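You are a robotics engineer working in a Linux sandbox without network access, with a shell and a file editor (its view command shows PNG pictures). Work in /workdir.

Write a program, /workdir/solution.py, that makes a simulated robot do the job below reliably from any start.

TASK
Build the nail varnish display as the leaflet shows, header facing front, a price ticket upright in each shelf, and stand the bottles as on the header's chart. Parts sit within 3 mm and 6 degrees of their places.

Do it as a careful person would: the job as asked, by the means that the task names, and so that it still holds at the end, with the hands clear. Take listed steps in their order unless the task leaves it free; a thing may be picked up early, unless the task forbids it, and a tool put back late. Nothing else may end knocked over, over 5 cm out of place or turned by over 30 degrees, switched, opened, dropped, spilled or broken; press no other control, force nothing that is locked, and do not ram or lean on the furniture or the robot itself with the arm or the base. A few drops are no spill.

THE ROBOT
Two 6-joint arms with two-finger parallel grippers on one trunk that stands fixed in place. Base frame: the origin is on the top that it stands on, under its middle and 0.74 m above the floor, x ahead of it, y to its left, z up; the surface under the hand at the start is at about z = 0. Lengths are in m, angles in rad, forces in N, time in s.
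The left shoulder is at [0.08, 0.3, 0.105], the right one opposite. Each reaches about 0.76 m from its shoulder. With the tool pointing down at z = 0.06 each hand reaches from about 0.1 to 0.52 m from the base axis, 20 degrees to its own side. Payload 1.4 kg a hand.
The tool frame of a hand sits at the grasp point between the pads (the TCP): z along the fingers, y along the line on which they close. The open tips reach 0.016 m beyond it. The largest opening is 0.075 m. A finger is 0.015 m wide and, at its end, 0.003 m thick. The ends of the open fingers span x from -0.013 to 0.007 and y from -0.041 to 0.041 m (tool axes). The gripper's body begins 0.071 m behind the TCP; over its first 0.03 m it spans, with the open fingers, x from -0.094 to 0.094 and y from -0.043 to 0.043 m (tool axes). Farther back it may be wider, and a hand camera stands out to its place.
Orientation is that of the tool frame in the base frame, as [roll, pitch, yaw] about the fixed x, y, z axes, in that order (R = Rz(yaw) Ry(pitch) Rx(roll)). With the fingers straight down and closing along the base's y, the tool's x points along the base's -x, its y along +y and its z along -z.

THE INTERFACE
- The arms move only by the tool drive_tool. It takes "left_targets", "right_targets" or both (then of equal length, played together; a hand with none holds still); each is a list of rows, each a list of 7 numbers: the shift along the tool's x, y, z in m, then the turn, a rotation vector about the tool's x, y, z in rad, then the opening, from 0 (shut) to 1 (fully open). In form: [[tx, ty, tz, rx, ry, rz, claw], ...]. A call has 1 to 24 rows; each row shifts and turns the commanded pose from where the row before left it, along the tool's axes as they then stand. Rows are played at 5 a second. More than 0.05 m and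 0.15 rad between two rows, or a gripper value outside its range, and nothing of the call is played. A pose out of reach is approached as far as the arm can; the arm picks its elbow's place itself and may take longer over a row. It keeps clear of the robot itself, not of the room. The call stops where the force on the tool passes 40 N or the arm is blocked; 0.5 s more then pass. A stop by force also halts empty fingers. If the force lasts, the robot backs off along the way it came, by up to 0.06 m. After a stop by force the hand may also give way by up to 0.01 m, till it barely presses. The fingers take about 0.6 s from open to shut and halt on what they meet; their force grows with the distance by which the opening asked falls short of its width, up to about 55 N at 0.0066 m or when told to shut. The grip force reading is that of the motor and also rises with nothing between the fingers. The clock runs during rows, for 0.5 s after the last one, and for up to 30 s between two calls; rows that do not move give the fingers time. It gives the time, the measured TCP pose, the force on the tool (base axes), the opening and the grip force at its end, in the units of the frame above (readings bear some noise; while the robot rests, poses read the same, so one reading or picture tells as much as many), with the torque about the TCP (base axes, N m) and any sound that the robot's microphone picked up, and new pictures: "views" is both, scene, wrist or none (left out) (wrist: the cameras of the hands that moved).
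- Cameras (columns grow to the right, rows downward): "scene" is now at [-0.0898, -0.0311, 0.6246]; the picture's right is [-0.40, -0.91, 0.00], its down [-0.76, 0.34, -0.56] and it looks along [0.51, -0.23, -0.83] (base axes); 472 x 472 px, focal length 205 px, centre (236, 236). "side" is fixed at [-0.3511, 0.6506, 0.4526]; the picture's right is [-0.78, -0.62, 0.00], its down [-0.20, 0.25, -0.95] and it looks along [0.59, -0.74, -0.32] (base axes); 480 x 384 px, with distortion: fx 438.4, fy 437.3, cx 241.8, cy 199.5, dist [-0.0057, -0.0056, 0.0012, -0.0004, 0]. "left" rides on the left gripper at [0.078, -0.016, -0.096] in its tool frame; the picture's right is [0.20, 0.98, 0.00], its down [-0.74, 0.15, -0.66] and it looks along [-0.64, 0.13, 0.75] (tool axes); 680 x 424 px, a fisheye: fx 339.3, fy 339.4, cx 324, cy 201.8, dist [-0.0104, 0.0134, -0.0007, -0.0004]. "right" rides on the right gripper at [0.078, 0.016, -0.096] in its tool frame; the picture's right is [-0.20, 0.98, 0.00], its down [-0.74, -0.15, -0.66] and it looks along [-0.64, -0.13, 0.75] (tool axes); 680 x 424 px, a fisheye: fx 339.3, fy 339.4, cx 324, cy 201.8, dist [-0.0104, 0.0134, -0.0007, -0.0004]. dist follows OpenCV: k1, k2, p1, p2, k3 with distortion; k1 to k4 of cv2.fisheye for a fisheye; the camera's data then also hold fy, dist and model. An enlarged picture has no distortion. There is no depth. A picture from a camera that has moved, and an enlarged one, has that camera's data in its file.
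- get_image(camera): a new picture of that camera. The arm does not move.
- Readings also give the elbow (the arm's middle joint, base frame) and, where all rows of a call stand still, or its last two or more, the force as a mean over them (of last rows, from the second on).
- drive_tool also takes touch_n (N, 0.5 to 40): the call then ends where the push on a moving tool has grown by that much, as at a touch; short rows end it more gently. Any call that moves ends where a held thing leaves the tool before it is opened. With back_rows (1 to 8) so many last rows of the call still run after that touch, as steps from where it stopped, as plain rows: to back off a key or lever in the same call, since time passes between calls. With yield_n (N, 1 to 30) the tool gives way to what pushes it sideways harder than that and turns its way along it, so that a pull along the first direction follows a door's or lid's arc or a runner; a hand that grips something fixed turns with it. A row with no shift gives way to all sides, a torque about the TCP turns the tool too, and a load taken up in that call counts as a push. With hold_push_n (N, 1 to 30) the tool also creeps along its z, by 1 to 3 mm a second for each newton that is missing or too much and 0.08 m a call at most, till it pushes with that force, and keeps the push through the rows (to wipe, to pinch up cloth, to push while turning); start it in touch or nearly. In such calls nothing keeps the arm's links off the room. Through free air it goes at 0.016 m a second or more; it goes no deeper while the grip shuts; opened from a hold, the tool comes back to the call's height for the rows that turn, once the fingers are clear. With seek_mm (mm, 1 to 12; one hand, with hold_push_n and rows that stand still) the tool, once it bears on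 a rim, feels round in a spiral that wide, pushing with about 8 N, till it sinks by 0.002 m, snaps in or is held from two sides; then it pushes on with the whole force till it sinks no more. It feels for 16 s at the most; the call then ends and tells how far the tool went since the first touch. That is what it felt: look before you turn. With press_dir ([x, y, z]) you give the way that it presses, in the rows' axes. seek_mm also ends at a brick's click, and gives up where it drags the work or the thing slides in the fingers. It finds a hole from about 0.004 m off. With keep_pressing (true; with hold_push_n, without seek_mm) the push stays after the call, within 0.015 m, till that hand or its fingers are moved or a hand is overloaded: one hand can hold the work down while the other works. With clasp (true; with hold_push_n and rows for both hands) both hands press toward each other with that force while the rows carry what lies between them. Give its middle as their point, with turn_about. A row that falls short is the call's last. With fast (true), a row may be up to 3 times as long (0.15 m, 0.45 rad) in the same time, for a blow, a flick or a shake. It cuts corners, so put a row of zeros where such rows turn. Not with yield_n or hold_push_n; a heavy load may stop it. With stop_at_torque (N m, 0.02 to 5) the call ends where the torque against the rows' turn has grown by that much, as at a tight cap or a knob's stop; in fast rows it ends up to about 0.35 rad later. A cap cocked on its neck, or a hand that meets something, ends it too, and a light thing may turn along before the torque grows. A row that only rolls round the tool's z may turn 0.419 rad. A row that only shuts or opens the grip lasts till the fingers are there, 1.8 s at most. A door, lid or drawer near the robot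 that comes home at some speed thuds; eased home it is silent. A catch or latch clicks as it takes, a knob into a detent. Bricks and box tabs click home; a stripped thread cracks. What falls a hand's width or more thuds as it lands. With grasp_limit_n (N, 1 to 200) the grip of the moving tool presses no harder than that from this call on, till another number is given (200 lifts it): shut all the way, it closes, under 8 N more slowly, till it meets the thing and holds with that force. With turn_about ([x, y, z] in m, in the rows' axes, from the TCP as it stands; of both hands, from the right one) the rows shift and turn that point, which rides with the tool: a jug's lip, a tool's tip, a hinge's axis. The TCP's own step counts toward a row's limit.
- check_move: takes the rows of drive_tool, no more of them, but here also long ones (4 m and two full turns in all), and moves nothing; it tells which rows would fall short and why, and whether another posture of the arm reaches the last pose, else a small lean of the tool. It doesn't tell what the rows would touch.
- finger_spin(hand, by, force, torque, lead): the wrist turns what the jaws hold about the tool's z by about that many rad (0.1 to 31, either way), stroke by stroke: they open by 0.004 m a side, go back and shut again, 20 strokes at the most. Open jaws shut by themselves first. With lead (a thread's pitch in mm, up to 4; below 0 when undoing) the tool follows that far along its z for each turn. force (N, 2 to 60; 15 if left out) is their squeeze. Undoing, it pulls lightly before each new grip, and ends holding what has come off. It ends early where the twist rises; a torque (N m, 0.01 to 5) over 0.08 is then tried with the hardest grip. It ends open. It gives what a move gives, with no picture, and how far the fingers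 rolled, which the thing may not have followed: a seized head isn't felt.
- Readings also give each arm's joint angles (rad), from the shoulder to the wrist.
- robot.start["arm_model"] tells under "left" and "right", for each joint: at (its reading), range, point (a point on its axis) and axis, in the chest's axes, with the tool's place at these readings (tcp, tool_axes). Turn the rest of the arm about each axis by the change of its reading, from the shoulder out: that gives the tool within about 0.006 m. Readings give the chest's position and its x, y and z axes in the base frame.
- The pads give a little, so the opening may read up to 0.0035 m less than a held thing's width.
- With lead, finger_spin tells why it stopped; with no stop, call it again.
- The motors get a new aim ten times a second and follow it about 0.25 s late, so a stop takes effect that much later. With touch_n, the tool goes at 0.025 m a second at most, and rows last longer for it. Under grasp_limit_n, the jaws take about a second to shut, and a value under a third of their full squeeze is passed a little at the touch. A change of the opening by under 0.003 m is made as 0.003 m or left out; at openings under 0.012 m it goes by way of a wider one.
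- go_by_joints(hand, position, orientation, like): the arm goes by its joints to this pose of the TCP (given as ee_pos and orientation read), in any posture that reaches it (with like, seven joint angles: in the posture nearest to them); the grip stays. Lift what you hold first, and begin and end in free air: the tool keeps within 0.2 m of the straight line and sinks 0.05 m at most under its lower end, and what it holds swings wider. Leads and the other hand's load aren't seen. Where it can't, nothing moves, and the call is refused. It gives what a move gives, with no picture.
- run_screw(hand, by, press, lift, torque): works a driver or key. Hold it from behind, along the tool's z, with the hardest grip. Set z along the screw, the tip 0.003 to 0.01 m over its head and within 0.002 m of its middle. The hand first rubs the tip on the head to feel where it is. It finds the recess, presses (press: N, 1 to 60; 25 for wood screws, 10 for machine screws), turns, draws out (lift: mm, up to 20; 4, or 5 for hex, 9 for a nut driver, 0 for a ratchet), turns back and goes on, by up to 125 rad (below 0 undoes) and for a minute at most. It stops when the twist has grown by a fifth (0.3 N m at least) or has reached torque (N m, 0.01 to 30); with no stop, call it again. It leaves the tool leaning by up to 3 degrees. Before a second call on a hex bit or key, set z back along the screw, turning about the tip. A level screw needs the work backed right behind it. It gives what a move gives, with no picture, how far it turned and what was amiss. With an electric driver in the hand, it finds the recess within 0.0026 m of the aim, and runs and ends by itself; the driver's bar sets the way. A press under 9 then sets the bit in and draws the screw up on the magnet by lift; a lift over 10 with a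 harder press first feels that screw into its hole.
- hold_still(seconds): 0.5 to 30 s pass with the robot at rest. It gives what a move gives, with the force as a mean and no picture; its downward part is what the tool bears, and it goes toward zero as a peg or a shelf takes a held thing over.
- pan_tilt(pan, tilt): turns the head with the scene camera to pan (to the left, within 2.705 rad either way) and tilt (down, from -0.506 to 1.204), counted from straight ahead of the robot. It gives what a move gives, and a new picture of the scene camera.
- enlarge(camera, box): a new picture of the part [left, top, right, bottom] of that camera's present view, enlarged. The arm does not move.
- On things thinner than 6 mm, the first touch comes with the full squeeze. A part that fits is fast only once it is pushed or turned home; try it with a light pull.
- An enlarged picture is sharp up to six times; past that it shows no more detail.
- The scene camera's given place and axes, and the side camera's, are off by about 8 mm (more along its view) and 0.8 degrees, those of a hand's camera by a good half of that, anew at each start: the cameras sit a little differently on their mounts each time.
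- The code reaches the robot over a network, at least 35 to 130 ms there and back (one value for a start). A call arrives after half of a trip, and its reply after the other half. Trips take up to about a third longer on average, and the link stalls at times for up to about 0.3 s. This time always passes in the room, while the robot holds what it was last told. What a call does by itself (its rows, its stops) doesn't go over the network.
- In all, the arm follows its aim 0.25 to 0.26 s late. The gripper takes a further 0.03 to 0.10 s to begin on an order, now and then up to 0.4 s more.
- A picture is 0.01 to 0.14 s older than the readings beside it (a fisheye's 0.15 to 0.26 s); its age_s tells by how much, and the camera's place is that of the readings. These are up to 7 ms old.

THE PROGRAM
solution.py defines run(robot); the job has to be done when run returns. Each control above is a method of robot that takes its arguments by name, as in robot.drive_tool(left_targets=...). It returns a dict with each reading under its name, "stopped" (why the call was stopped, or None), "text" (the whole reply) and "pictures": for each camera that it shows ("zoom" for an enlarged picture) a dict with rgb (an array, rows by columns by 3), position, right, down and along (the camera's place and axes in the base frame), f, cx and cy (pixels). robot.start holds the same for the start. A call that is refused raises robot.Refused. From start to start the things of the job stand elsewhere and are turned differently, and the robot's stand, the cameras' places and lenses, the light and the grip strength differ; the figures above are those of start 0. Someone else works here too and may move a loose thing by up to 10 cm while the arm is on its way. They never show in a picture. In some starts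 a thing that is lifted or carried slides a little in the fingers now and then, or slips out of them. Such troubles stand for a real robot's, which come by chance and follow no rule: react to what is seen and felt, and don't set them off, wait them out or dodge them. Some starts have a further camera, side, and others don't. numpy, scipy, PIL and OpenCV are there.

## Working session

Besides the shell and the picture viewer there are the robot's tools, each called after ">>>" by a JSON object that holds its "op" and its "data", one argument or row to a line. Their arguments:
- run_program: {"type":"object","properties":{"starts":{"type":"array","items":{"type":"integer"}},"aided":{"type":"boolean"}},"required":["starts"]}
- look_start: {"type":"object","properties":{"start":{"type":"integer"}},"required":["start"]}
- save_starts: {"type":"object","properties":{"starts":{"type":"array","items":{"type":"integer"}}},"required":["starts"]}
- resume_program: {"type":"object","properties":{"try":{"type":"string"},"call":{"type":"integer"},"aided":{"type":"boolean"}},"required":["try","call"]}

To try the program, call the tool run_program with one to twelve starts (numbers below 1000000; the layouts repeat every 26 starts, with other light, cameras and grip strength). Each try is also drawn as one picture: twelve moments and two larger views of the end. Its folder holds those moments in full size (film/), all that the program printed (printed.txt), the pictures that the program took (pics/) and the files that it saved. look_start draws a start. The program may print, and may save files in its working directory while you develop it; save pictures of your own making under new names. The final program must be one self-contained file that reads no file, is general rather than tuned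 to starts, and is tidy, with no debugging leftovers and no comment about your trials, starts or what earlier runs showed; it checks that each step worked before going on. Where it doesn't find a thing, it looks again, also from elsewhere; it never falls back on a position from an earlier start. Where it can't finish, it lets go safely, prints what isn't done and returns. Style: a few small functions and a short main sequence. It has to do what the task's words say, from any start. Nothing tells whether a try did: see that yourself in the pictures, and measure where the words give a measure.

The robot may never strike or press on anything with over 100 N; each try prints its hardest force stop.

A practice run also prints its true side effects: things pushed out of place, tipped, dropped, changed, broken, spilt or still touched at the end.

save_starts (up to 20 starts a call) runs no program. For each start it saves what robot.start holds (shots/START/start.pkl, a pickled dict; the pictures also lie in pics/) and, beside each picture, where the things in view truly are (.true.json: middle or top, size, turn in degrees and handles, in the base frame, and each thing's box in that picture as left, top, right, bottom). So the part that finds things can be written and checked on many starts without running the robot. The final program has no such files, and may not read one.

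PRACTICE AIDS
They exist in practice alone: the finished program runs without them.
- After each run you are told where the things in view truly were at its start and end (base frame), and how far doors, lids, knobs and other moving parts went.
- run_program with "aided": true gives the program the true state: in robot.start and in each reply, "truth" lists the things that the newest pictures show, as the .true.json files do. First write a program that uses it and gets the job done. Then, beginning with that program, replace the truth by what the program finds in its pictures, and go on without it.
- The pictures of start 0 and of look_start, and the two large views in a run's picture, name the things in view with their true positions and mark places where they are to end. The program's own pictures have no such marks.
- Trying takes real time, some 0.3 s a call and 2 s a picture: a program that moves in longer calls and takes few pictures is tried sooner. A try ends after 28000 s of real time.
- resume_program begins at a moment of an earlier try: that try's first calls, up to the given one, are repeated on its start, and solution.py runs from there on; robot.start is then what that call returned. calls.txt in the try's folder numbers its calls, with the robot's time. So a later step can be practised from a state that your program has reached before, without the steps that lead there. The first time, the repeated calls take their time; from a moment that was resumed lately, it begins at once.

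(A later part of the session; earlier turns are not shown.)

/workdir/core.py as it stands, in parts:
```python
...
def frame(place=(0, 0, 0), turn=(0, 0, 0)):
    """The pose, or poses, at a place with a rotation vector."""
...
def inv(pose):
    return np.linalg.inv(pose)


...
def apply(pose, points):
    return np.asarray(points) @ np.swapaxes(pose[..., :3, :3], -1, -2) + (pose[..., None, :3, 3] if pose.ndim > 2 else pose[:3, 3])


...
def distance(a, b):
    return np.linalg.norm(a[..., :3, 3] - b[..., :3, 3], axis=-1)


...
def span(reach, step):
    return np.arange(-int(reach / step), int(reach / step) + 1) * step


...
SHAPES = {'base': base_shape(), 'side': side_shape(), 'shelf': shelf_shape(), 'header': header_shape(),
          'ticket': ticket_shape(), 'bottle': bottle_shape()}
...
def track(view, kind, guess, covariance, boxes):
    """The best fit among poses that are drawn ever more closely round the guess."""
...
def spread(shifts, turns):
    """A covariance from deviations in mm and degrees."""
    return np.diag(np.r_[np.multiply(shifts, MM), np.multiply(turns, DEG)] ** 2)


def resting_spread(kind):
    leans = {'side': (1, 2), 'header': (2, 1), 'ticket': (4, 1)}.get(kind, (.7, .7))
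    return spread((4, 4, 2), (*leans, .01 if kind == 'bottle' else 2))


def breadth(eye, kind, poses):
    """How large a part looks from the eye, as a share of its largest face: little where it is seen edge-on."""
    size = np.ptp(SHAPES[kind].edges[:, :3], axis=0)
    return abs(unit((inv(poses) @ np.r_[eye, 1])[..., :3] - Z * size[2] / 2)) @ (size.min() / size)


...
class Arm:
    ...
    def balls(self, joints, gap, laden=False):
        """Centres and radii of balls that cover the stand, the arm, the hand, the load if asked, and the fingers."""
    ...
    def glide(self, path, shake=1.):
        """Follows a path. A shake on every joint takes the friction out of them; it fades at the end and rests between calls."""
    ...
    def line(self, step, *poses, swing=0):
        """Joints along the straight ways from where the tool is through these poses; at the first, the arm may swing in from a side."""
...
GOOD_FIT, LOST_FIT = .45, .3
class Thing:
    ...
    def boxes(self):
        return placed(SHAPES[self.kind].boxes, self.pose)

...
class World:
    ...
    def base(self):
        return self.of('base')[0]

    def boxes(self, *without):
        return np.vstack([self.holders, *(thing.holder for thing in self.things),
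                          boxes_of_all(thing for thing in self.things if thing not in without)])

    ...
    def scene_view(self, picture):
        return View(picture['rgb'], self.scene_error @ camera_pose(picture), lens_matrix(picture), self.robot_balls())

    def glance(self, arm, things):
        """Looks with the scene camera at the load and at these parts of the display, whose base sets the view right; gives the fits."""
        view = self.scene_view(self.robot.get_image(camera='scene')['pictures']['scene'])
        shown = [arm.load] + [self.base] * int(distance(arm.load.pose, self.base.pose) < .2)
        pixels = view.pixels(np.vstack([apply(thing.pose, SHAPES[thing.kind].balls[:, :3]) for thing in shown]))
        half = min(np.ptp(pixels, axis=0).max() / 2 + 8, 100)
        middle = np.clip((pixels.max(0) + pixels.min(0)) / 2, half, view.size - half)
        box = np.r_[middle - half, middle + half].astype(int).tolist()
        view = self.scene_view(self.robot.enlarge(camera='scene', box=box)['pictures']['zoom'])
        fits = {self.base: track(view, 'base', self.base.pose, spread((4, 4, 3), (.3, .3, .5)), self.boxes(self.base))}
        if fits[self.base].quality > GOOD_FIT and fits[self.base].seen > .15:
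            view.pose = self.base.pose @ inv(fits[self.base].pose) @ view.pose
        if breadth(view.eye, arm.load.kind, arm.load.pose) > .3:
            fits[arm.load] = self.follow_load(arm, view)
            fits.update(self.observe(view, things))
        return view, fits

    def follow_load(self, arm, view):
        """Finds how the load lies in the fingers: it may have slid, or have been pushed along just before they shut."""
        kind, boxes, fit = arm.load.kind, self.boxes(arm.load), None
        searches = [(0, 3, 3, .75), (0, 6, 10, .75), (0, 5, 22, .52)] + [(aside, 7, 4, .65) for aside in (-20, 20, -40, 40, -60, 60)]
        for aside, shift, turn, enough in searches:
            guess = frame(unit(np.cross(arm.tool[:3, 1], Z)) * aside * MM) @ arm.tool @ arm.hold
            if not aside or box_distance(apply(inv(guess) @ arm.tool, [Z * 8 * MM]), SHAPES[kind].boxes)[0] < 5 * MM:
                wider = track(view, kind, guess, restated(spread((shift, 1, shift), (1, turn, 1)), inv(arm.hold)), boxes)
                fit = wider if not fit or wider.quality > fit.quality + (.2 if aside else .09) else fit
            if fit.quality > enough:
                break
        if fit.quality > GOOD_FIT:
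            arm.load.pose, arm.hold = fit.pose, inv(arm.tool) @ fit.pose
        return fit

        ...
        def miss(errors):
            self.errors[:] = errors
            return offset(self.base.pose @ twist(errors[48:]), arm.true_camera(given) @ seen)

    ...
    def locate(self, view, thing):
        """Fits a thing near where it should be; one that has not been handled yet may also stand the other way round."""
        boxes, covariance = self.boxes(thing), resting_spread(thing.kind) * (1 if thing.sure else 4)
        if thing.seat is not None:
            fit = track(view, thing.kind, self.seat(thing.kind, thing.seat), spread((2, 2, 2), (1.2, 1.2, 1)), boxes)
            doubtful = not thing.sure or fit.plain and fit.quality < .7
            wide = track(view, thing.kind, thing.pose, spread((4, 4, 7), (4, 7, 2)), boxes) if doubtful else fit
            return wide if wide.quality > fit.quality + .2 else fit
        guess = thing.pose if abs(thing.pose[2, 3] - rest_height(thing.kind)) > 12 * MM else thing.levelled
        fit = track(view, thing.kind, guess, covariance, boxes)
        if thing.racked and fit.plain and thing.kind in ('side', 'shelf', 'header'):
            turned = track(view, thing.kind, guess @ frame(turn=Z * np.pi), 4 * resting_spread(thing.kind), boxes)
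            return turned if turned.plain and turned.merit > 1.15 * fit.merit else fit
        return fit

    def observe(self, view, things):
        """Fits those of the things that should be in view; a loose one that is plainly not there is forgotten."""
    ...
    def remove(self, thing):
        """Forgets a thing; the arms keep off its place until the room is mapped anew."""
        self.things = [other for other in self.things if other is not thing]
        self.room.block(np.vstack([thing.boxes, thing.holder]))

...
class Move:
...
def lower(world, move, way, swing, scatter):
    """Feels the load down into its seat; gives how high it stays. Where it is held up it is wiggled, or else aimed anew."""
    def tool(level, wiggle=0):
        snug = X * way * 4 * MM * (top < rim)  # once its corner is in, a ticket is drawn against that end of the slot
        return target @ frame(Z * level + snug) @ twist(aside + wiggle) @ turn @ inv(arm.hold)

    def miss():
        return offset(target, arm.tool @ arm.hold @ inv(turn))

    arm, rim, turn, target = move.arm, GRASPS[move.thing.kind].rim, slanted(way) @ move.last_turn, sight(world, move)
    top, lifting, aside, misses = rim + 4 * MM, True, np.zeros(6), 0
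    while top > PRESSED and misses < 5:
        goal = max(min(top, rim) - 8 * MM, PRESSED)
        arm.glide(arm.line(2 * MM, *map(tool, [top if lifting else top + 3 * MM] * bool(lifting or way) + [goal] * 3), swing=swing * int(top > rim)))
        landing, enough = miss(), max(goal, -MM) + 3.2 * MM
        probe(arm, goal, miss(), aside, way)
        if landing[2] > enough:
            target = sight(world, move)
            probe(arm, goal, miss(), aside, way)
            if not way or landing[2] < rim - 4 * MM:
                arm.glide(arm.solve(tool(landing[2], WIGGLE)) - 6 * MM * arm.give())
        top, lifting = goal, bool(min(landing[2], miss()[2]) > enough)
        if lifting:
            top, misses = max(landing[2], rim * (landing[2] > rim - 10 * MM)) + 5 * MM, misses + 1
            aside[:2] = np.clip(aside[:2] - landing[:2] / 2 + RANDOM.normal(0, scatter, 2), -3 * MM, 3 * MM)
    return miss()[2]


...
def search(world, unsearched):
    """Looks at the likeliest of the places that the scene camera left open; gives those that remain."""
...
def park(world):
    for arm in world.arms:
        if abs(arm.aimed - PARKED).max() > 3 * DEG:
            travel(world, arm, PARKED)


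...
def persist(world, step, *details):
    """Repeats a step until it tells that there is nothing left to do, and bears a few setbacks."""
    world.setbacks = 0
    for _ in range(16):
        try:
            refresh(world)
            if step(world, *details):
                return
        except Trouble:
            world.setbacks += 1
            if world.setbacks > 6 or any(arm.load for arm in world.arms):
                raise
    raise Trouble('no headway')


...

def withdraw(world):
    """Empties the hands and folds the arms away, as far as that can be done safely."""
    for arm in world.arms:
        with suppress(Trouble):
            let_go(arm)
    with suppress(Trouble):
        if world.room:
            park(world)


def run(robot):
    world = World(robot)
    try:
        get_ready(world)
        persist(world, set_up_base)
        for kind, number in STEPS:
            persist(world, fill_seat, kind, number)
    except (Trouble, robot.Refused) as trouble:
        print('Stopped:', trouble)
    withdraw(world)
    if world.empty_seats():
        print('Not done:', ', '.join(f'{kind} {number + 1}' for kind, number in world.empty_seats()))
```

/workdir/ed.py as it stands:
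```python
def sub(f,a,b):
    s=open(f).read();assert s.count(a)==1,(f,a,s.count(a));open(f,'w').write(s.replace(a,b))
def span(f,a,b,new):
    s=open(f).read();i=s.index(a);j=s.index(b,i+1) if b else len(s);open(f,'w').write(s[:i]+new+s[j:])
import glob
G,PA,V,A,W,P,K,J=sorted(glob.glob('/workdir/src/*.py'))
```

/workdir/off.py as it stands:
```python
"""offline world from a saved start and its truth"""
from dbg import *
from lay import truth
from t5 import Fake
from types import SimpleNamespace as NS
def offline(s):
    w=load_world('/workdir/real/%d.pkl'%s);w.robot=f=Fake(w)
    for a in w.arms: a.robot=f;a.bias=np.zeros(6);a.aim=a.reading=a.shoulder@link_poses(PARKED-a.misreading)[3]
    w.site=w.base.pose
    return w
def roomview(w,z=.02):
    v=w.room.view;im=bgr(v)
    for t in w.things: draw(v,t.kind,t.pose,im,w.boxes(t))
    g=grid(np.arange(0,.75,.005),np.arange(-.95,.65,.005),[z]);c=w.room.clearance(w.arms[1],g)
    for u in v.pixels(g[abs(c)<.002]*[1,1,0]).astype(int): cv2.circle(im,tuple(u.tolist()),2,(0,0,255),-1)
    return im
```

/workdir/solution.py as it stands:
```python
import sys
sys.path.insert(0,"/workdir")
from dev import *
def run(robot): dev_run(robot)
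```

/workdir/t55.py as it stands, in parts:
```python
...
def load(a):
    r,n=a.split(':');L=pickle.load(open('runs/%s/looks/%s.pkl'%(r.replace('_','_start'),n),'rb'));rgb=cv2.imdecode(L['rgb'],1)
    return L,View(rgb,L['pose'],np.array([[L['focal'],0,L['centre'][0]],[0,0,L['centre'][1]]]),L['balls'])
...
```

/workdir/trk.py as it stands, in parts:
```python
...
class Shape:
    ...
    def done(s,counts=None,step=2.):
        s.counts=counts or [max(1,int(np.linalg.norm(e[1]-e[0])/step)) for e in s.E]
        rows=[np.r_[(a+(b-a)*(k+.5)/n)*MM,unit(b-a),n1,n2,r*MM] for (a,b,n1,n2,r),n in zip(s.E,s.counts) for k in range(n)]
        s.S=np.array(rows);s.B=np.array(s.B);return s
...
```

View /workdir/pics/a.png

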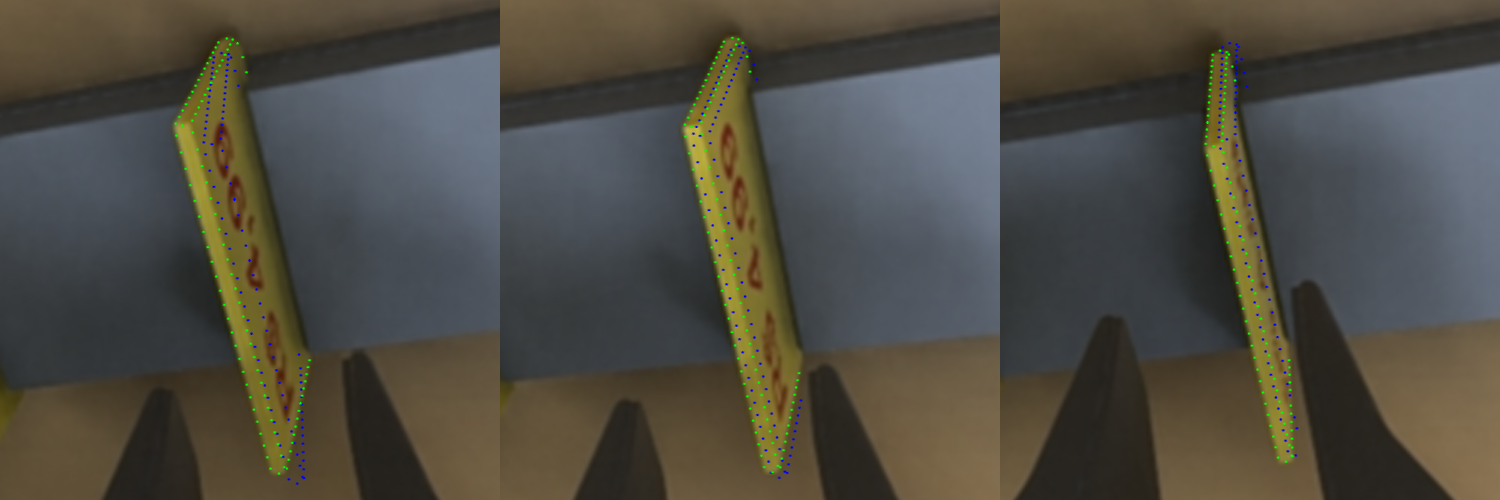

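```bash
cd /workdir && awk '{n=substr($3,2)+0} n>=620 && n<=850' runs/045_start257/log.txt | cut -c1-130 | grep -v "^ *[0-9]* *[0-9]* c[0-9]* look" | awk 'NR<75'
```

```text
1060 1008 c626 TROUBLE in grab the ticket is not where it was
1061 1008 c626 MOVE ticket 2 right 1.4 (436 -322 6 y107) -> (382 -44 36 y10) pad(0 0 26) w2 tilt 15
1077 1034 c646   gap 1.1 hold 0.9 -1.3 1.4 -0.1 -1.5 0.3
1113 1064 c662    peck goal 2 -0.2 -0.6 7.6 0.2 -0.4 -0.0 aside [0. 0.] way 1
1114 1064 c663    peck goal 2 1.4 -2.2 8.2 0.1 -0.8 -0.2 aside [0. 0.] way 1
1125 1072 c667    peck goal 2 -1.0 0.9 8.2 0.3 -0.4 0.1 aside [0.7 0.8] way 1
1127 1072 c668    peck goal 2 -2.1 2.3 8.4 0.3 -0.6 0.3 aside [0.7 0.8] way 1
1138 1080 c672    peck goal 2 2.7 0.7 9.0 0.2 -0.2 -0.1 aside [1.  0.5] way 1
1139 1080 c673    peck goal 2 1.5 1.1 8.8 0.9 0.2 -0.0 aside [1.  0.5] way 1
1150 1088 c677    peck goal 2 -0.1 -2.1 8.6 0.1 -0.0 0.0 aside [0.1 0.2] way 1
1152 1088 c678    peck goal 2 0.9 -2.4 8.4 -0.5 -0.4 -0.0 aside [0.1 0.2] way 1
1163 1096 c682    peck goal 2 0.1 2.0 8.3 0.4 -0.3 -0.1 aside [0.  1.4] way 1
1164 1096 c683    peck goal 2 -0.3 2.4 8.6 0.4 -0.3 -0.0 aside [0.  1.4] way 1
1164 1096 c683   lower 8.6 calls 26
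1184 1115 c692   settle 6 -0.4 1.6 -4.3 -0.3 -0.6 -0.1 bias -0.2 1.8 5.4 -0.0 -0.5 0.1
1195 1124 c697    peck goal 2 1.3 1.1 4.9 0.1 -0.1 0.2 aside [0. 0.] way 1
1200 1127 c699    peck goal -3 4.4 2.5 7.7 0.4 -0.8 0.1 aside [0. 0.] way 1
1201 1127 c700    peck goal -3 5.0 1.4 8.6 0.3 -1.8 0.1 aside [0. 0.] way 1
1212 1136 c704    peck goal 2 0.4 -0.8 7.6 0.2 -0.6 0.2 aside [-1.2 -2.1] way 1
1213 1136 c705    peck goal 2 0.6 -0.8 7.1 0.2 -0.6 0.2 aside [-1.2 -2.1] way 1
1222 1144 c709    peck goal 2 -1.1 -1.3 8.5 0.3 -0.6 0.3 aside [-1.4 -1.2] way 1
1223 1144 c710    peck goal 2 -0.5 -1.2 8.5 0.0 -1.5 0.5 aside [-1.4 -1.2] way 1
1233 1152 c714    peck goal 2 0.3 0.1 4.7 0.1 -0.1 0.0 aside [-0.4 -0.3] way 1
1239 1156 c716    peck goal -3 5.3 1.8 8.4 0.6 -1.1 0.2 aside [-0.4 -0.3] way 1
1240 1156 c717    peck goal -3 5.4 1.5 8.6 0.8 -1.2 -0.0 aside [-0.4 -0.3] way 1
1251 1164 c721    peck goal 2 -0.6 1.5 4.6 0.1 -0.3 0.0 aside [-3.   0.3] way 1
1258 1168 c723    peck goal -3 3.5 2.0 8.8 0.5 -1.2 0.0 aside [-3.   0.3] way 1
1259 1168 c724    peck goal -3 3.8 1.3 8.6 0.5 -1.2 0.2 aside [-3.   0.3] way 1
1259 1168 c724   lower 8.6 calls 32
1290 1194 c738    peck goal 2 -0.1 1.1 9.1 0.4 -0.4 0.1 aside [0. 0.] way 1
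1292 1194 c739    peck goal 2 -0.5 1.6 9.7 0.5 -0.5 0.3 aside [0. 0.] way 1
1301 1202 c743    peck goal 2 -0.6 -0.2 2.6 0.1 0.1 -0.1 aside [0.9 0.3] way 1
1308 1206 c745    peck goal -3 5.5 1.9 8.3 0.8 -1.3 0.1 aside [0.9 0.3] way 1
1310 1206 c746    peck goal -3 5.7 2.0 8.2 0.7 -1.5 -0.1 aside [0.9 0.3] way 1
1323 1214 c750    peck goal 2 0.4 -1.8 8.9 0.3 -0.5 0.1 aside [-1.7 -1.5] way 1
1324 1214 c751    peck goal 2 0.4 -2.5 8.9 0.2 -0.2 0.0 aside [-1.7 -1.5] way 1
1336 1222 c755    peck goal 2 -4.5 -3.2 8.6 0.2 -0.6 0.1 aside [-3. -2.] way 1
1337 1222 c756    peck goal 2 -5.3 -2.8 9.0 0.2 -0.6 0.2 aside [-3. -2.] way 1
1352 1230 c760    peck goal 2 -1.6 -2.1 9.3 0.3 -0.6 0.0 aside [-2.5 -0.9] way 1
1353 1230 c761    peck goal 2 0.6 -4.0 8.7 -0.2 -1.7 -0.3 aside [-2.5 -0.9] way 1
1353 1230 c761   lower 8.7 calls 28
1374 1249 c770   settle 6 -0.7 1.0 -3.6 -0.1 -0.3 0.1 bias -1.2 0.8 1.7 -0.3 -0.0 -0.0
1385 1257 c775    peck goal 2 0.0 -2.0 8.8 0.1 -0.4 -0.1 aside [0. 0.] way 1
1387 1257 c776    peck goal 2 0.4 -2.2 9.5 0.1 -0.8 0.0 aside [0. 0.] way 1
1397 1265 c780    peck goal 2 -0.4 -1.8 9.6 0.2 -0.5 -0.1 aside [ 0.1 -1.3] way 1
1398 1265 c781    peck goal 2 -0.7 -2.6 9.5 0.2 0.0 -0.3 aside [ 0.1 -1.3] way 1
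1408 1273 c785    peck goal 2 -0.6 -0.5 9.2 0.3 -0.5 0.2 aside [-0.9 -1.3] way 1
1410 1273 c786    peck goal 2 -1.9 -0.8 9.9 0.8 0.3 -0.1 aside [-0.9 -1.3] way 1
1420 1281 c790    peck goal 2 0.6 0.9 9.7 0.1 -0.4 0.2 aside [ 0.7 -0.3] way 1
1421 1281 c791    peck goal 2 -0.1 1.3 9.5 0.1 0.0 0.0 aside [ 0.7 -0.3] way 1
1432 1288 c795    peck goal 2 0.8 -4.2 9.3 0.2 -0.2 -0.1 aside [ 1.4 -2.5] way 1
1433 1288 c796    peck goal 2 0.2 -4.3 9.6 0.1 0.6 -0.1 aside [ 1.4 -2.5] way 1
1433 1288 c796   lower 9.6 calls 26
1438 1292 c798 TROUBLE in place the ticket does not go in
1439 1292 c799   gap 1.1 hold 0.0 0.0 -0.0 0.0 -0.0 0.0
1467 1319 c813    peck goal 2 0.7 0.5 0.0 -0.1 0.5 -0.0 aside [0. 0.] way 1
1475 1323 c815    peck goal -3 1.3 0.1 -1.0 -0.2 0.5 0.0 aside [0. 0.] way 1
1475 1323 c815   lower -1.0 calls 7
1484 1330 c823   placed -0.2 0.1 -0.7 0.1 0.1 0.1
1489 1335 c826 CHECKPOINT
1489 1335 c826 MOVE bottle 0 right 0.8 (332 -378 1 y-132) -> (322 59 92 y11) pad(0 0 52) w14 tilt 48
1502 1359 c844   gap 13.4 hold 1.9 0.3 -0.4 0.2 -1.5 -0.0
```

```bash
cd /workdir && python3 - <<'E'
import glob,re,numpy as np
rows=[];first=[]
for f in sorted(glob.glob('runs/04[3-5]_*/log.txt')):
    P=[]
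    for l in open(f):
        m=re.search(r'c(\d+) +peck goal (-?\d+) (\S+) (\S+) (\S+) .*way (-?1)',l)
        if m: P.append((int(m[1]),int(m[2]),float(m[3])*int(m[6]),float(m[4]),float(m[5])))
    for a,b in zip(P,P[1:]):
        if a[1]==2 and b[1]==-3: rows.append((a[4],a[2],a[3],b[2],b[3],b[4],f[5:-8]))
    for a,b in zip([(0,0)]+P,P):
        if b[1]==2 and b[0]-a[0]>1: first.append(b[2:])
for r in sorted(rows): print('z%.1f x%.1f y%.1f -> x%.1f y%.1f z%.1f %s'%r)
F=np.array(first);ok=F[:,2]<5.2;print(len(F),ok.mean(),F[ok].mean(0),F[ok].std(0),F[~ok].mean(0),F[~ok].std(0))
E
```

```text
z-3.7 x1.4 y-5.5 -> x3.2 y-5.1 z-9.0 045_start253
z-3.2 x0.4 y-0.8 -> x2.2 y-0.7 z-2.8 045_start257
z-2.6 x0.0 y-0.7 -> x2.2 y0.5 z-1.0 045_start254
z-2.1 x-1.0 y0.1 -> x3.8 y1.9 z7.8 045_start257
z-1.7 x0.9 y-0.0 -> x2.4 y0.0 z-1.9 045_start240
z0.0 x-1.3 y-1.2 -> x1.8 y-0.3 z-0.0 044_start215
z0.0 x0.7 y0.5 -> x1.3 y0.1 z-1.0 045_start257
z0.3 x-0.9 y-0.8 -> x1.1 y0.7 z-1.3 045_start240
z0.5 x-2.0 y1.0 -> x1.5 y0.5 z-1.1 045_start252
z0.5 x-0.3 y0.3 -> x2.1 y0.6 z-2.4 044_start219
z0.5 x0.2 y-0.3 -> x4.4 y-0.3 z-0.8 044_start215
z0.6 x-0.5 y-0.1 -> x2.3 y-0.3 z-2.5 044_start217
z0.7 x-0.2 y-0.5 -> x3.2 y0.1 z-1.8 045_start242
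z1.0 x0.8 y-0.8 -> x0.9 y-0.3 z-1.0 045_start253
z1.0 x0.8 y-0.3 -> x1.3 y0.6 z-0.8 045_start253
z1.1 x-0.3 y-0.1 -> x2.6 y0.5 z-2.3 044_start219
z1.1 x-0.2 y-0.6 -> x2.0 y0.4 z1.5 045_start252
z1.1 x0.6 y0.6 -> x3.0 y0.6 z-1.5 045_start254
z1.6 x0.5 y0.1 -> x0.4 y0.3 z-0.6 045_start253
z1.9 x-1.0 y-1.2 -> x2.3 y-0.7 z-1.7 044_start224
z1.9 x-0.5 y-0.2 -> x2.0 y-0.0 z-0.5 045_start256
z2.0 x-1.0 y-0.6 -> x-0.7 y-1.2 z-2.6 044_start217
z2.4 x0.0 y-0.3 -> x1.6 y-0.2 z-0.2 045_start242
z2.5 x0.8 y1.0 -> x-0.2 y0.6 z2.3 044_start220
z2.6 x-0.6 y-0.2 -> x5.5 y1.9 z8.3 045_start257
z2.6 x-0.0 y-0.0 -> x3.2 y0.4 z-0.4 045_start257
z2.6 x-0.0 y0.7 -> x3.4 y0.8 z-1.9 044_start219
z2.8 x-1.3 y0.2 -> x1.4 y0.7 z-0.1 045_start254
z3.0 x-0.9 y0.8 -> x0.7 y-0.1 z-1.1 044_start217
z3.0 x0.1 y-1.3 -> x2.8 y-0.8 z-0.9 044_start223
z3.2 x-0.9 y0.2 -> x1.8 y0.2 z-0.9 045_start236
z3.2 x0.1 y-0.4 -> x3.3 y-0.6 z-1.8 044_start224
z3.3 x-0.6 y-0.6 -> x1.1 y-0.3 z-0.7 045_start256
z3.4 x-0.1 y-0.1 -> x2.6 y-0.6 z-0.1 044_start225
z3.5 x-3.6 y0.2 -> x0.3 y0.3 z0.8 045_start256
z3.5 x-0.4 y0.8 -> x2.6 y0.9 z1.6 044_start220
z3.8 x-0.7 y0.0 -> x1.6 y0.9 z-0.4 044_start223
z3.9 x-0.3 y-0.6 -> x3.0 y-0.3 z0.3 044_start220
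z3.9 x0.3 y0.2 -> x1.9 y-0.5 z-1.6 044_start223
z4.0 x-2.5 y0.0 -> x1.3 y0.4 z0.4 045_start236
z4.1 x-0.4 y0.8 -> x1.5 y0.1 z0.3 045_start252
z4.2 x1.0 y0.1 -> x2.5 y-0.6 z-4.0 045_start242
z4.4 x-1.4 y0.4 -> x1.5 y-0.2 z-0.7 044_start215
z4.4 x-0.9 y0.2 -> x-0.0 y-0.9 z-2.0 044_start224
z4.6 x-0.6 y1.5 -> x3.5 y2.0 z8.8 045_start257
z4.7 x0.3 y0.1 -> x5.3 y1.8 z8.4 045_start257
z4.9 x1.0 y-0.7 -> x0.6 y-0.1 z-0.6 045_start240
z4.9 x1.3 y1.1 -> x4.4 y2.5 z7.7 045_start257
z5.0 x0.6 y0.2 -> x5.7 y0.7 z8.4 045_start256
z5.0 x1.4 y-1.3 -> x4.0 y-1.3 z1.1 044_start220
z6.1 x-0.2 y0.2 -> x3.1 y-0.4 z1.3 045_start236
122 0.4016393442622951 [-0.22040816 -0.18163265  2.07755102] [0.98145656 0.99379164 2.17427119] [-0.31369863 -0.32328767  8.58082192] [1.13925175 1.25168605 1.26433236]
```

```bash
cd /workdir && python3 - <<'E'
from ed import *
sub(K,"""        arm.glide(arm.line(2 * MM, *map(tool, [top if lifting else top + 3 * MM] * bool(lifting or way) + [goal] * 3), swing=swing * int(top > rim)))
""","""        first = [top] if lifting else [min(top + MM, 5 * MM - miss()[2])] * abs(way)
        arm.glide(arm.line(2 * MM, *map(tool, first + [goal] * 3), swing=swing * int(top > rim)))
""")
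sub(W,"""        fit = track(view, thing.kind, guess, covariance, boxes)
        if thing.racked and fit.plain""","""        leans = np.array([-8, 0, 8] if thing.kind == 'ticket' else [0]) * DEG  # a ticket stands loosely in its rack
        fit = max((track(view, thing.kind, guess @ frame(turn=X * lean), covariance, boxes) for lean in leans), key=lambda fit: fit.quality)
        if thing.racked and fit.plain""")
sub(V,"'ticket': (4, 1)}","'ticket': (3, 1)}")
E
n=$(grep -n "lower .* calls 46" runs/045_start240/log.txt | cut -d: -f1); sed -n "$((n-22)),$((n+10))p" runs/045_start240/log.txt | cut -c1-140
```

```text
1854 1578 c958 CHECKPOINT
1854 1578 c958 MOVE bottle 4 right 0.8 (140 -84 -2 y-108) -> (333 -3 64 y-118) pad(0 0 52) w14 tilt 42
1861 1589 c965 look 138 right ba:0.50/0.09 bo:0.56/1.00 
1869 1600 c974 look 139 right ba:0.49/0.06 bo*:0.56/0.70 
1869 1600 c974   gap 13.1 hold 1.3 0.2 0.6 0.3 -2.0 -0.0
1879 1612 c979 look 140 right bo*:0.55/0.57 sh1:0.78/0.63 
1892 1627 c986 look 141 right bo*:0.59/0.66 sh1:0.79/0.68 
1900 1635 c990    peck goal 2 -0.7 0.9 7.6 0.2 1.2 -0.1 aside [0. 0.] way 0
1901 1635 c991 look 142 right bo*:0.56/0.50 sh1:0.77/0.65 
1901 1635 c991    peck goal 2 -1.1 -1.0 7.8 -0.2 1.3 0.0 aside [0. 0.] way 0
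1919 1650 c999    peck goal 2 0.2 0.5 8.2 0.1 0.8 0.0 aside [ 0.5 -0.5] way 0
1921 1650 c1000 look 143 right bo*:0.57/0.50 sh1:0.78/0.63 
1921 1650 c1000    peck goal 2 0.5 0.0 8.3 0.3 0.7 0.0 aside [ 0.5 -0.5] way 0
1941 1665 c1008    peck goal 2 0.2 -0.6 7.7 0.2 0.9 -0.0 aside [ 0.4 -1.2] way 0
1942 1665 c1009 look 144 right bo*:0.57/0.50 sh1:0.77/0.65 
1942 1665 c1009    peck goal 2 -0.7 -0.3 7.8 0.2 0.9 -0.0 aside [ 0.4 -1.2] way 0
1962 1680 c1017    peck goal 2 0.5 0.5 7.8 0.2 0.6 -0.1 aside [ 0.4 -0.9] way 0
1964 1680 c1018 look 145 right bo*:0.57/0.55 sh1:0.77/0.66 
1964 1680 c1018    peck goal 2 0.3 0.3 7.8 0.0 0.7 -0.2 aside [ 0.4 -0.9] way 0
1983 1694 c1026    peck goal 2 0.8 -1.2 7.8 0.2 0.8 -0.1 aside [ 0.3 -1. ] way 0
1985 1694 c1027 look 146 right bo*:0.58/0.51 sh1:0.77/0.64 
1985 1694 c1027    peck goal 2 0.7 -0.9 8.0 0.1 0.8 -0.2 aside [ 0.3 -1. ] way 0
1996 1702 c1031   lower 8.1 calls 46
2001 1705 c1034 look 147 right bo*:0.62/0.75 sh1:0.85/0.52 
2017 1720 c1041 look 148 right bo*:0.64/0.69 sh1:0.84/0.52 
2026 1728 c1045    peck goal 2 -0.1 -0.5 6.2 -0.1 0.5 0.1 aside [0. 0.] way 0
2028 1728 c1046 look 149 right bo*:0.58/0.53 sh1:0.76/0.63 
2028 1728 c1046    peck goal 2 -0.3 -0.5 6.4 0.7 0.8 -0.4 aside [0. 0.] way 0
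2045 1739 c1052    peck goal -3 0.5 -1.3 0.3 -0.3 0.6 0.0 aside [0. 0.] way 0
2045 1739 c1052   lower 0.3 calls 12
2047 1739 c1053 look 150 right bo*:0.58/0.49 sh1:0.76/0.65 
2054 1746 c1060 look 151 right bo4:0.69/0.74 
2054 1746 c1060   placed -0.4 -1.5 0.1 0.2 0.1 -0.0
```

```bash
cd /workdir && n=$(grep -n "STOPPED" runs/044_start225/log.txt | head -1 | cut -d: -f1); sed -n "$((n-8)),$((n+6))p" runs/044_start225/log.txt | cut -c1-170; c=$(grep "STOPPED" runs/044_start225/log.txt | head -1 | awk '{print substr($3,2)}'); awk -v c=$c '$1>=c-16 && $1<=c+2' runs/044_start225/joints.txt | cut -c1-170; grep -l "left the tool\|has left the fingers" runs/*/log.txt; grep -h "STOPPED" runs/0[34]*/log.txt | cut -c16- | sed 's/[0-9.]\+/N/g' | sort | uniq -c
```

```text
 887  780 c496 look 078 right ti0:0.67/0.67 
 887  780 c496   placed -0.4 0.3 -1.1 -0.1 -0.1 -0.1
 893  787 c501 look 079 right ba:0.59/0.19 
 893  787 c501 CHECKPOINT
 894  787 c501 MOVE ticket 1 right 1.6 (445 -230 5 y117) -> (214 96 64 y7) pad(0 0 26) w2 tilt -15
 901  799 c508 look 080 right ti:0.71/1.00 
 915  812 c519 look 081 right ti*:0.76/0.52 
 916  812 c519   gap 1.0 hold 1.1 -0.6 -1.0 0.0 -0.3 0.1
 920  817 c523 STOPPED stopped in row 6 (right hand): the held thing left the tool; the commanded pose is now the measured one
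 920  817 c523 TEXT heard: thud
 920  817 c523 TEXT stopped in row 6 (right hand): the held thing left the tool; the commanded pose is now the measured one
 920  817 c523 TROUBLE in place right arm: stopped in row 6 (right hand): the held thing left the tool; the commanded pose is now the measured one
 922  817 c524 look 082 right ba:0.59/0.33 ti*:0.10/0.58 
 922  817 c524 TROUBLE in sight the ticket has left the fingers
 935  825 c539 survey missing ['ticket']
507 right 34 | 23.57 27.07 90.08 62.50 -14.83 -93.08 | 0.10 -0.20 0.45 0.09 0.24 0.04 | 1.44 0.26 -1.05 -0.03 -0.11 0.05 | -1.00 -0.80 -0.60 | 18.9 0
510 right 11 | 23.08 26.84 90.88 61.71 -14.02 -93.31 | -0.07 0.00 0.50 -0.39 0.01 -0.25 | 1.44 0.26 -1.05 -0.03 -0.11 0.05 | -0.10 -0.40 0.50 | 18.9 0
512 right 10 | 23.08 26.84 90.88 61.71 -14.02 -93.31 | 0.08 0.06 -0.13 -0.03 -0.03 0.02 | 1.91 0.89 0.72 0.02 -0.24 -0.08 | 0.50 0.20 -0.60 | 18.9 0
514 right 15 | 22.22 28.29 94.21 56.71 -14.01 -94.20 | 0.11 -0.54 0.25 -0.20 0.07 -0.05 | 1.76 0.67 0.66 0.02 -0.21 -0.10 | 1.20 0.50 0.20 | 18.9 0
516 right 3 | 22.31 27.84 94.41 56.57 -13.95 -94.24 | 0.01 -0.10 0.05 -0.05 0.01 -0.01 | 1.85 -0.11 -1.22 -0.18 0.12 -0.23 | -1.00 1.20 2.50 | 1.0 0
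518 right 11 | 22.16 26.98 90.96 61.24 -14.01 -94.26 | -0.06 0.74 0.04 -0.21 0.06 -0.09 | 1.85 -0.11 -1.22 -0.18 0.12 -0.23 | -0.70 -0.20 -0.20 | 1.0 1
523 right 30 | 74.24 28.93 69.45 78.87 -4.80 -112.69 | -38.04 -7.71 5.43 -17.55 0.26 21.08 | 1.85 -0.11 -1.22 -0.18 0.12 -0.23 | -0.40 0.70 -0.10 | 0.0 1
runs/024_start104/log.txt
runs/024_start117/log.txt
runs/044_start225/log.txt
      1 STOPPED stopped in row N (right hand): the force on the tool passed its limit at N N (the readings are from after the stop); the commanded pose is now the measured one
      1 STOPPED stopped in row N (right hand): the held thing left the tool; the commanded pose is now the measured one
```

```bash
cd /workdir && python3 - <<'E'
from ed import *
span(W,'    def glance(self, arm, things):','    def follow_load(','''    def close_up(self, things):
        """An enlarged view of these things from the scene camera, set right by the display's base if that shows, and the base's fit."""
        view = self.scene_view(self.robot.get_image(camera='scene')['pictures']['scene'])
        pixels = view.pixels(np.vstack([apply(thing.pose, SHAPES[thing.kind].balls[:, :3]) for thing in things]))
        half = min(np.ptp(pixels, axis=0).max() / 2 + 8, 100)
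        middle = np.clip((pixels.max(0) + pixels.min(0)) / 2, half, view.size - half)
        box = np.r_[middle - half, middle + half].astype(int).tolist()
        view = self.scene_view(self.robot.enlarge(camera='scene', box=box)['pictures']['zoom'])
        fit = track(view, 'base', self.base.pose, spread((4, 4, 3), (.3, .3, .5)), self.boxes(self.base))
        if fit.quality > GOOD_FIT and fit.seen > .15:
            view.pose = self.base.pose @ inv(fit.pose) @ view.pose
        return view, {self.base: fit}

    def glance(self, arm, things):
        """Looks with the scene camera at the load and at these parts of the display; gives the view and the fits."""
        view, fits = self.close_up([arm.load] + [self.base] * int(distance(arm.load.pose, self.base.pose) < .2))
        if breadth(view.eye, arm.load.kind, arm.load.pose) > .3:
            fits[arm.load] = self.follow_load(arm, view)
            fits.update(self.observe(view, things))
        return view, fits

''')
sub(W,"if that shows, and the base's fit.","if that shows, and that fit.") if 0 else None
sub(J,"for _ in range(16):\n        try:\n            refresh","for _ in range(20):\n        try:\n            refresh")
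sub(J,"world.setbacks > 6 or","world.setbacks > 8 or")
sub(J,'''def withdraw(world):''','''def review(world):
    """Looks the display over with the hands clear. A part that is plainly not in its seat does not count as done."""
    park(world)
    view = world.close_up(world.things)[0]
    for thing, fit in world.observe(view, [thing for thing in world.things if thing.seat is not None]).items():
        if fit.plain and fit.quality < LOST_FIT:
            world.remove(thing)


def withdraw(world):''')
sub(J,'''            persist(world, fill_seat, kind, number)
''','''            persist(world, fill_seat, kind, number)
        review(world)
''')
E
cat build.py; python3 build.py && python3 -m pyflakes core.py 2>&1 | head; awk 'length>140' core.py | wc -l; awk 'length>130' core.py | wc -l;  awk 'length>120' core.py | wc -l; cat dry.py | head -60
```

```text
import glob,sys
src=''.join(open(f).read() for f in sorted(glob.glob('/workdir/src/*.py'))).rstrip()+'\n'
open('/workdir/core.py','w').write(src)
if len(sys.argv)>1: open('/workdir/solution.py','w').write(''.join(l for l in src.splitlines(True) if 'probe(' not in l))
python3.13: No module named pyflakes
0
25
79
"""whole job offline with perfect senses"""
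import off,dev
from dev import *
from types import SimpleNamespace as NS
def look(w,arm,things=None):
    return None,{t:NS(quality=1,seen=1) for t in w.things}
World.look=look;dev.save_world=lambda *a:0
_grab=core.grab
def grab(w,m): S['m']=m;return _grab(w,m)
core.grab=grab
def refresh(w): w.base.sure=True
core.refresh=refresh
_read=Arm.read
def read(a,r):
    _read(a,r)
    if a.opening==0: a.gap=S['m'].width
Arm.read=read
World.bottle_seats=lambda w: dict(zip([n for n in range(9) if not w.seated('bottle',n)],w.loose('bottle')))
World.missing=lambda w: []
import dbg;core.probe=lambda *a:0;Arm.play=dev._play
_route=core.route;NF=[0]
def route(w,arm,goal):
    try: return _route(w,arm,goal)
    except Trouble:
        NF[0]+=1;w.dump=(arm.name,goal);dbg.save_world(w,'pics/rf%d_%d.pkl'%(s,NF[0]));raise
core.route=route
for s in map(int,sys.argv[1:]):
    w=off.offline(s);out=[];dev.log=lambda *a: out.append(' '.join(map(str,a)));t0=time.time()
    try:
        w.site=None;core.persist(w,core.set_up_base);t1=time.time()
        for k,n in STEPS[:9+len(w.of('bottle'))]: core.persist(w,core.fill_seat,k,n)
        res='ok'
    except Trouble as e: res='FAIL %s'%e
    M=[l for l in out if l.startswith('MOVE')];open('pics/dry%d.txt'%s,'w').write('\n'.join(out))
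    print(s,res,pp(w.site) if distance(w.site,off.offline(s).base.pose)>.001 else '','moves',len(M),'rows',w.robot.rows,'%.0f+%.0fs'%(t1-t0,time.time()-t1),[' '.join(l.split()[1:5]) for l in M if 'None' in l or float(l.split()[4])>3.5],[l[8:50] for l in out if 'TROUBLE' in l][:3],flush=True)
```

```bash
cd /workdir && python3 build.py x && python3 -c "
import solution;print('ok')" && grep -c probe solution.py
```

```text
ok
0
```

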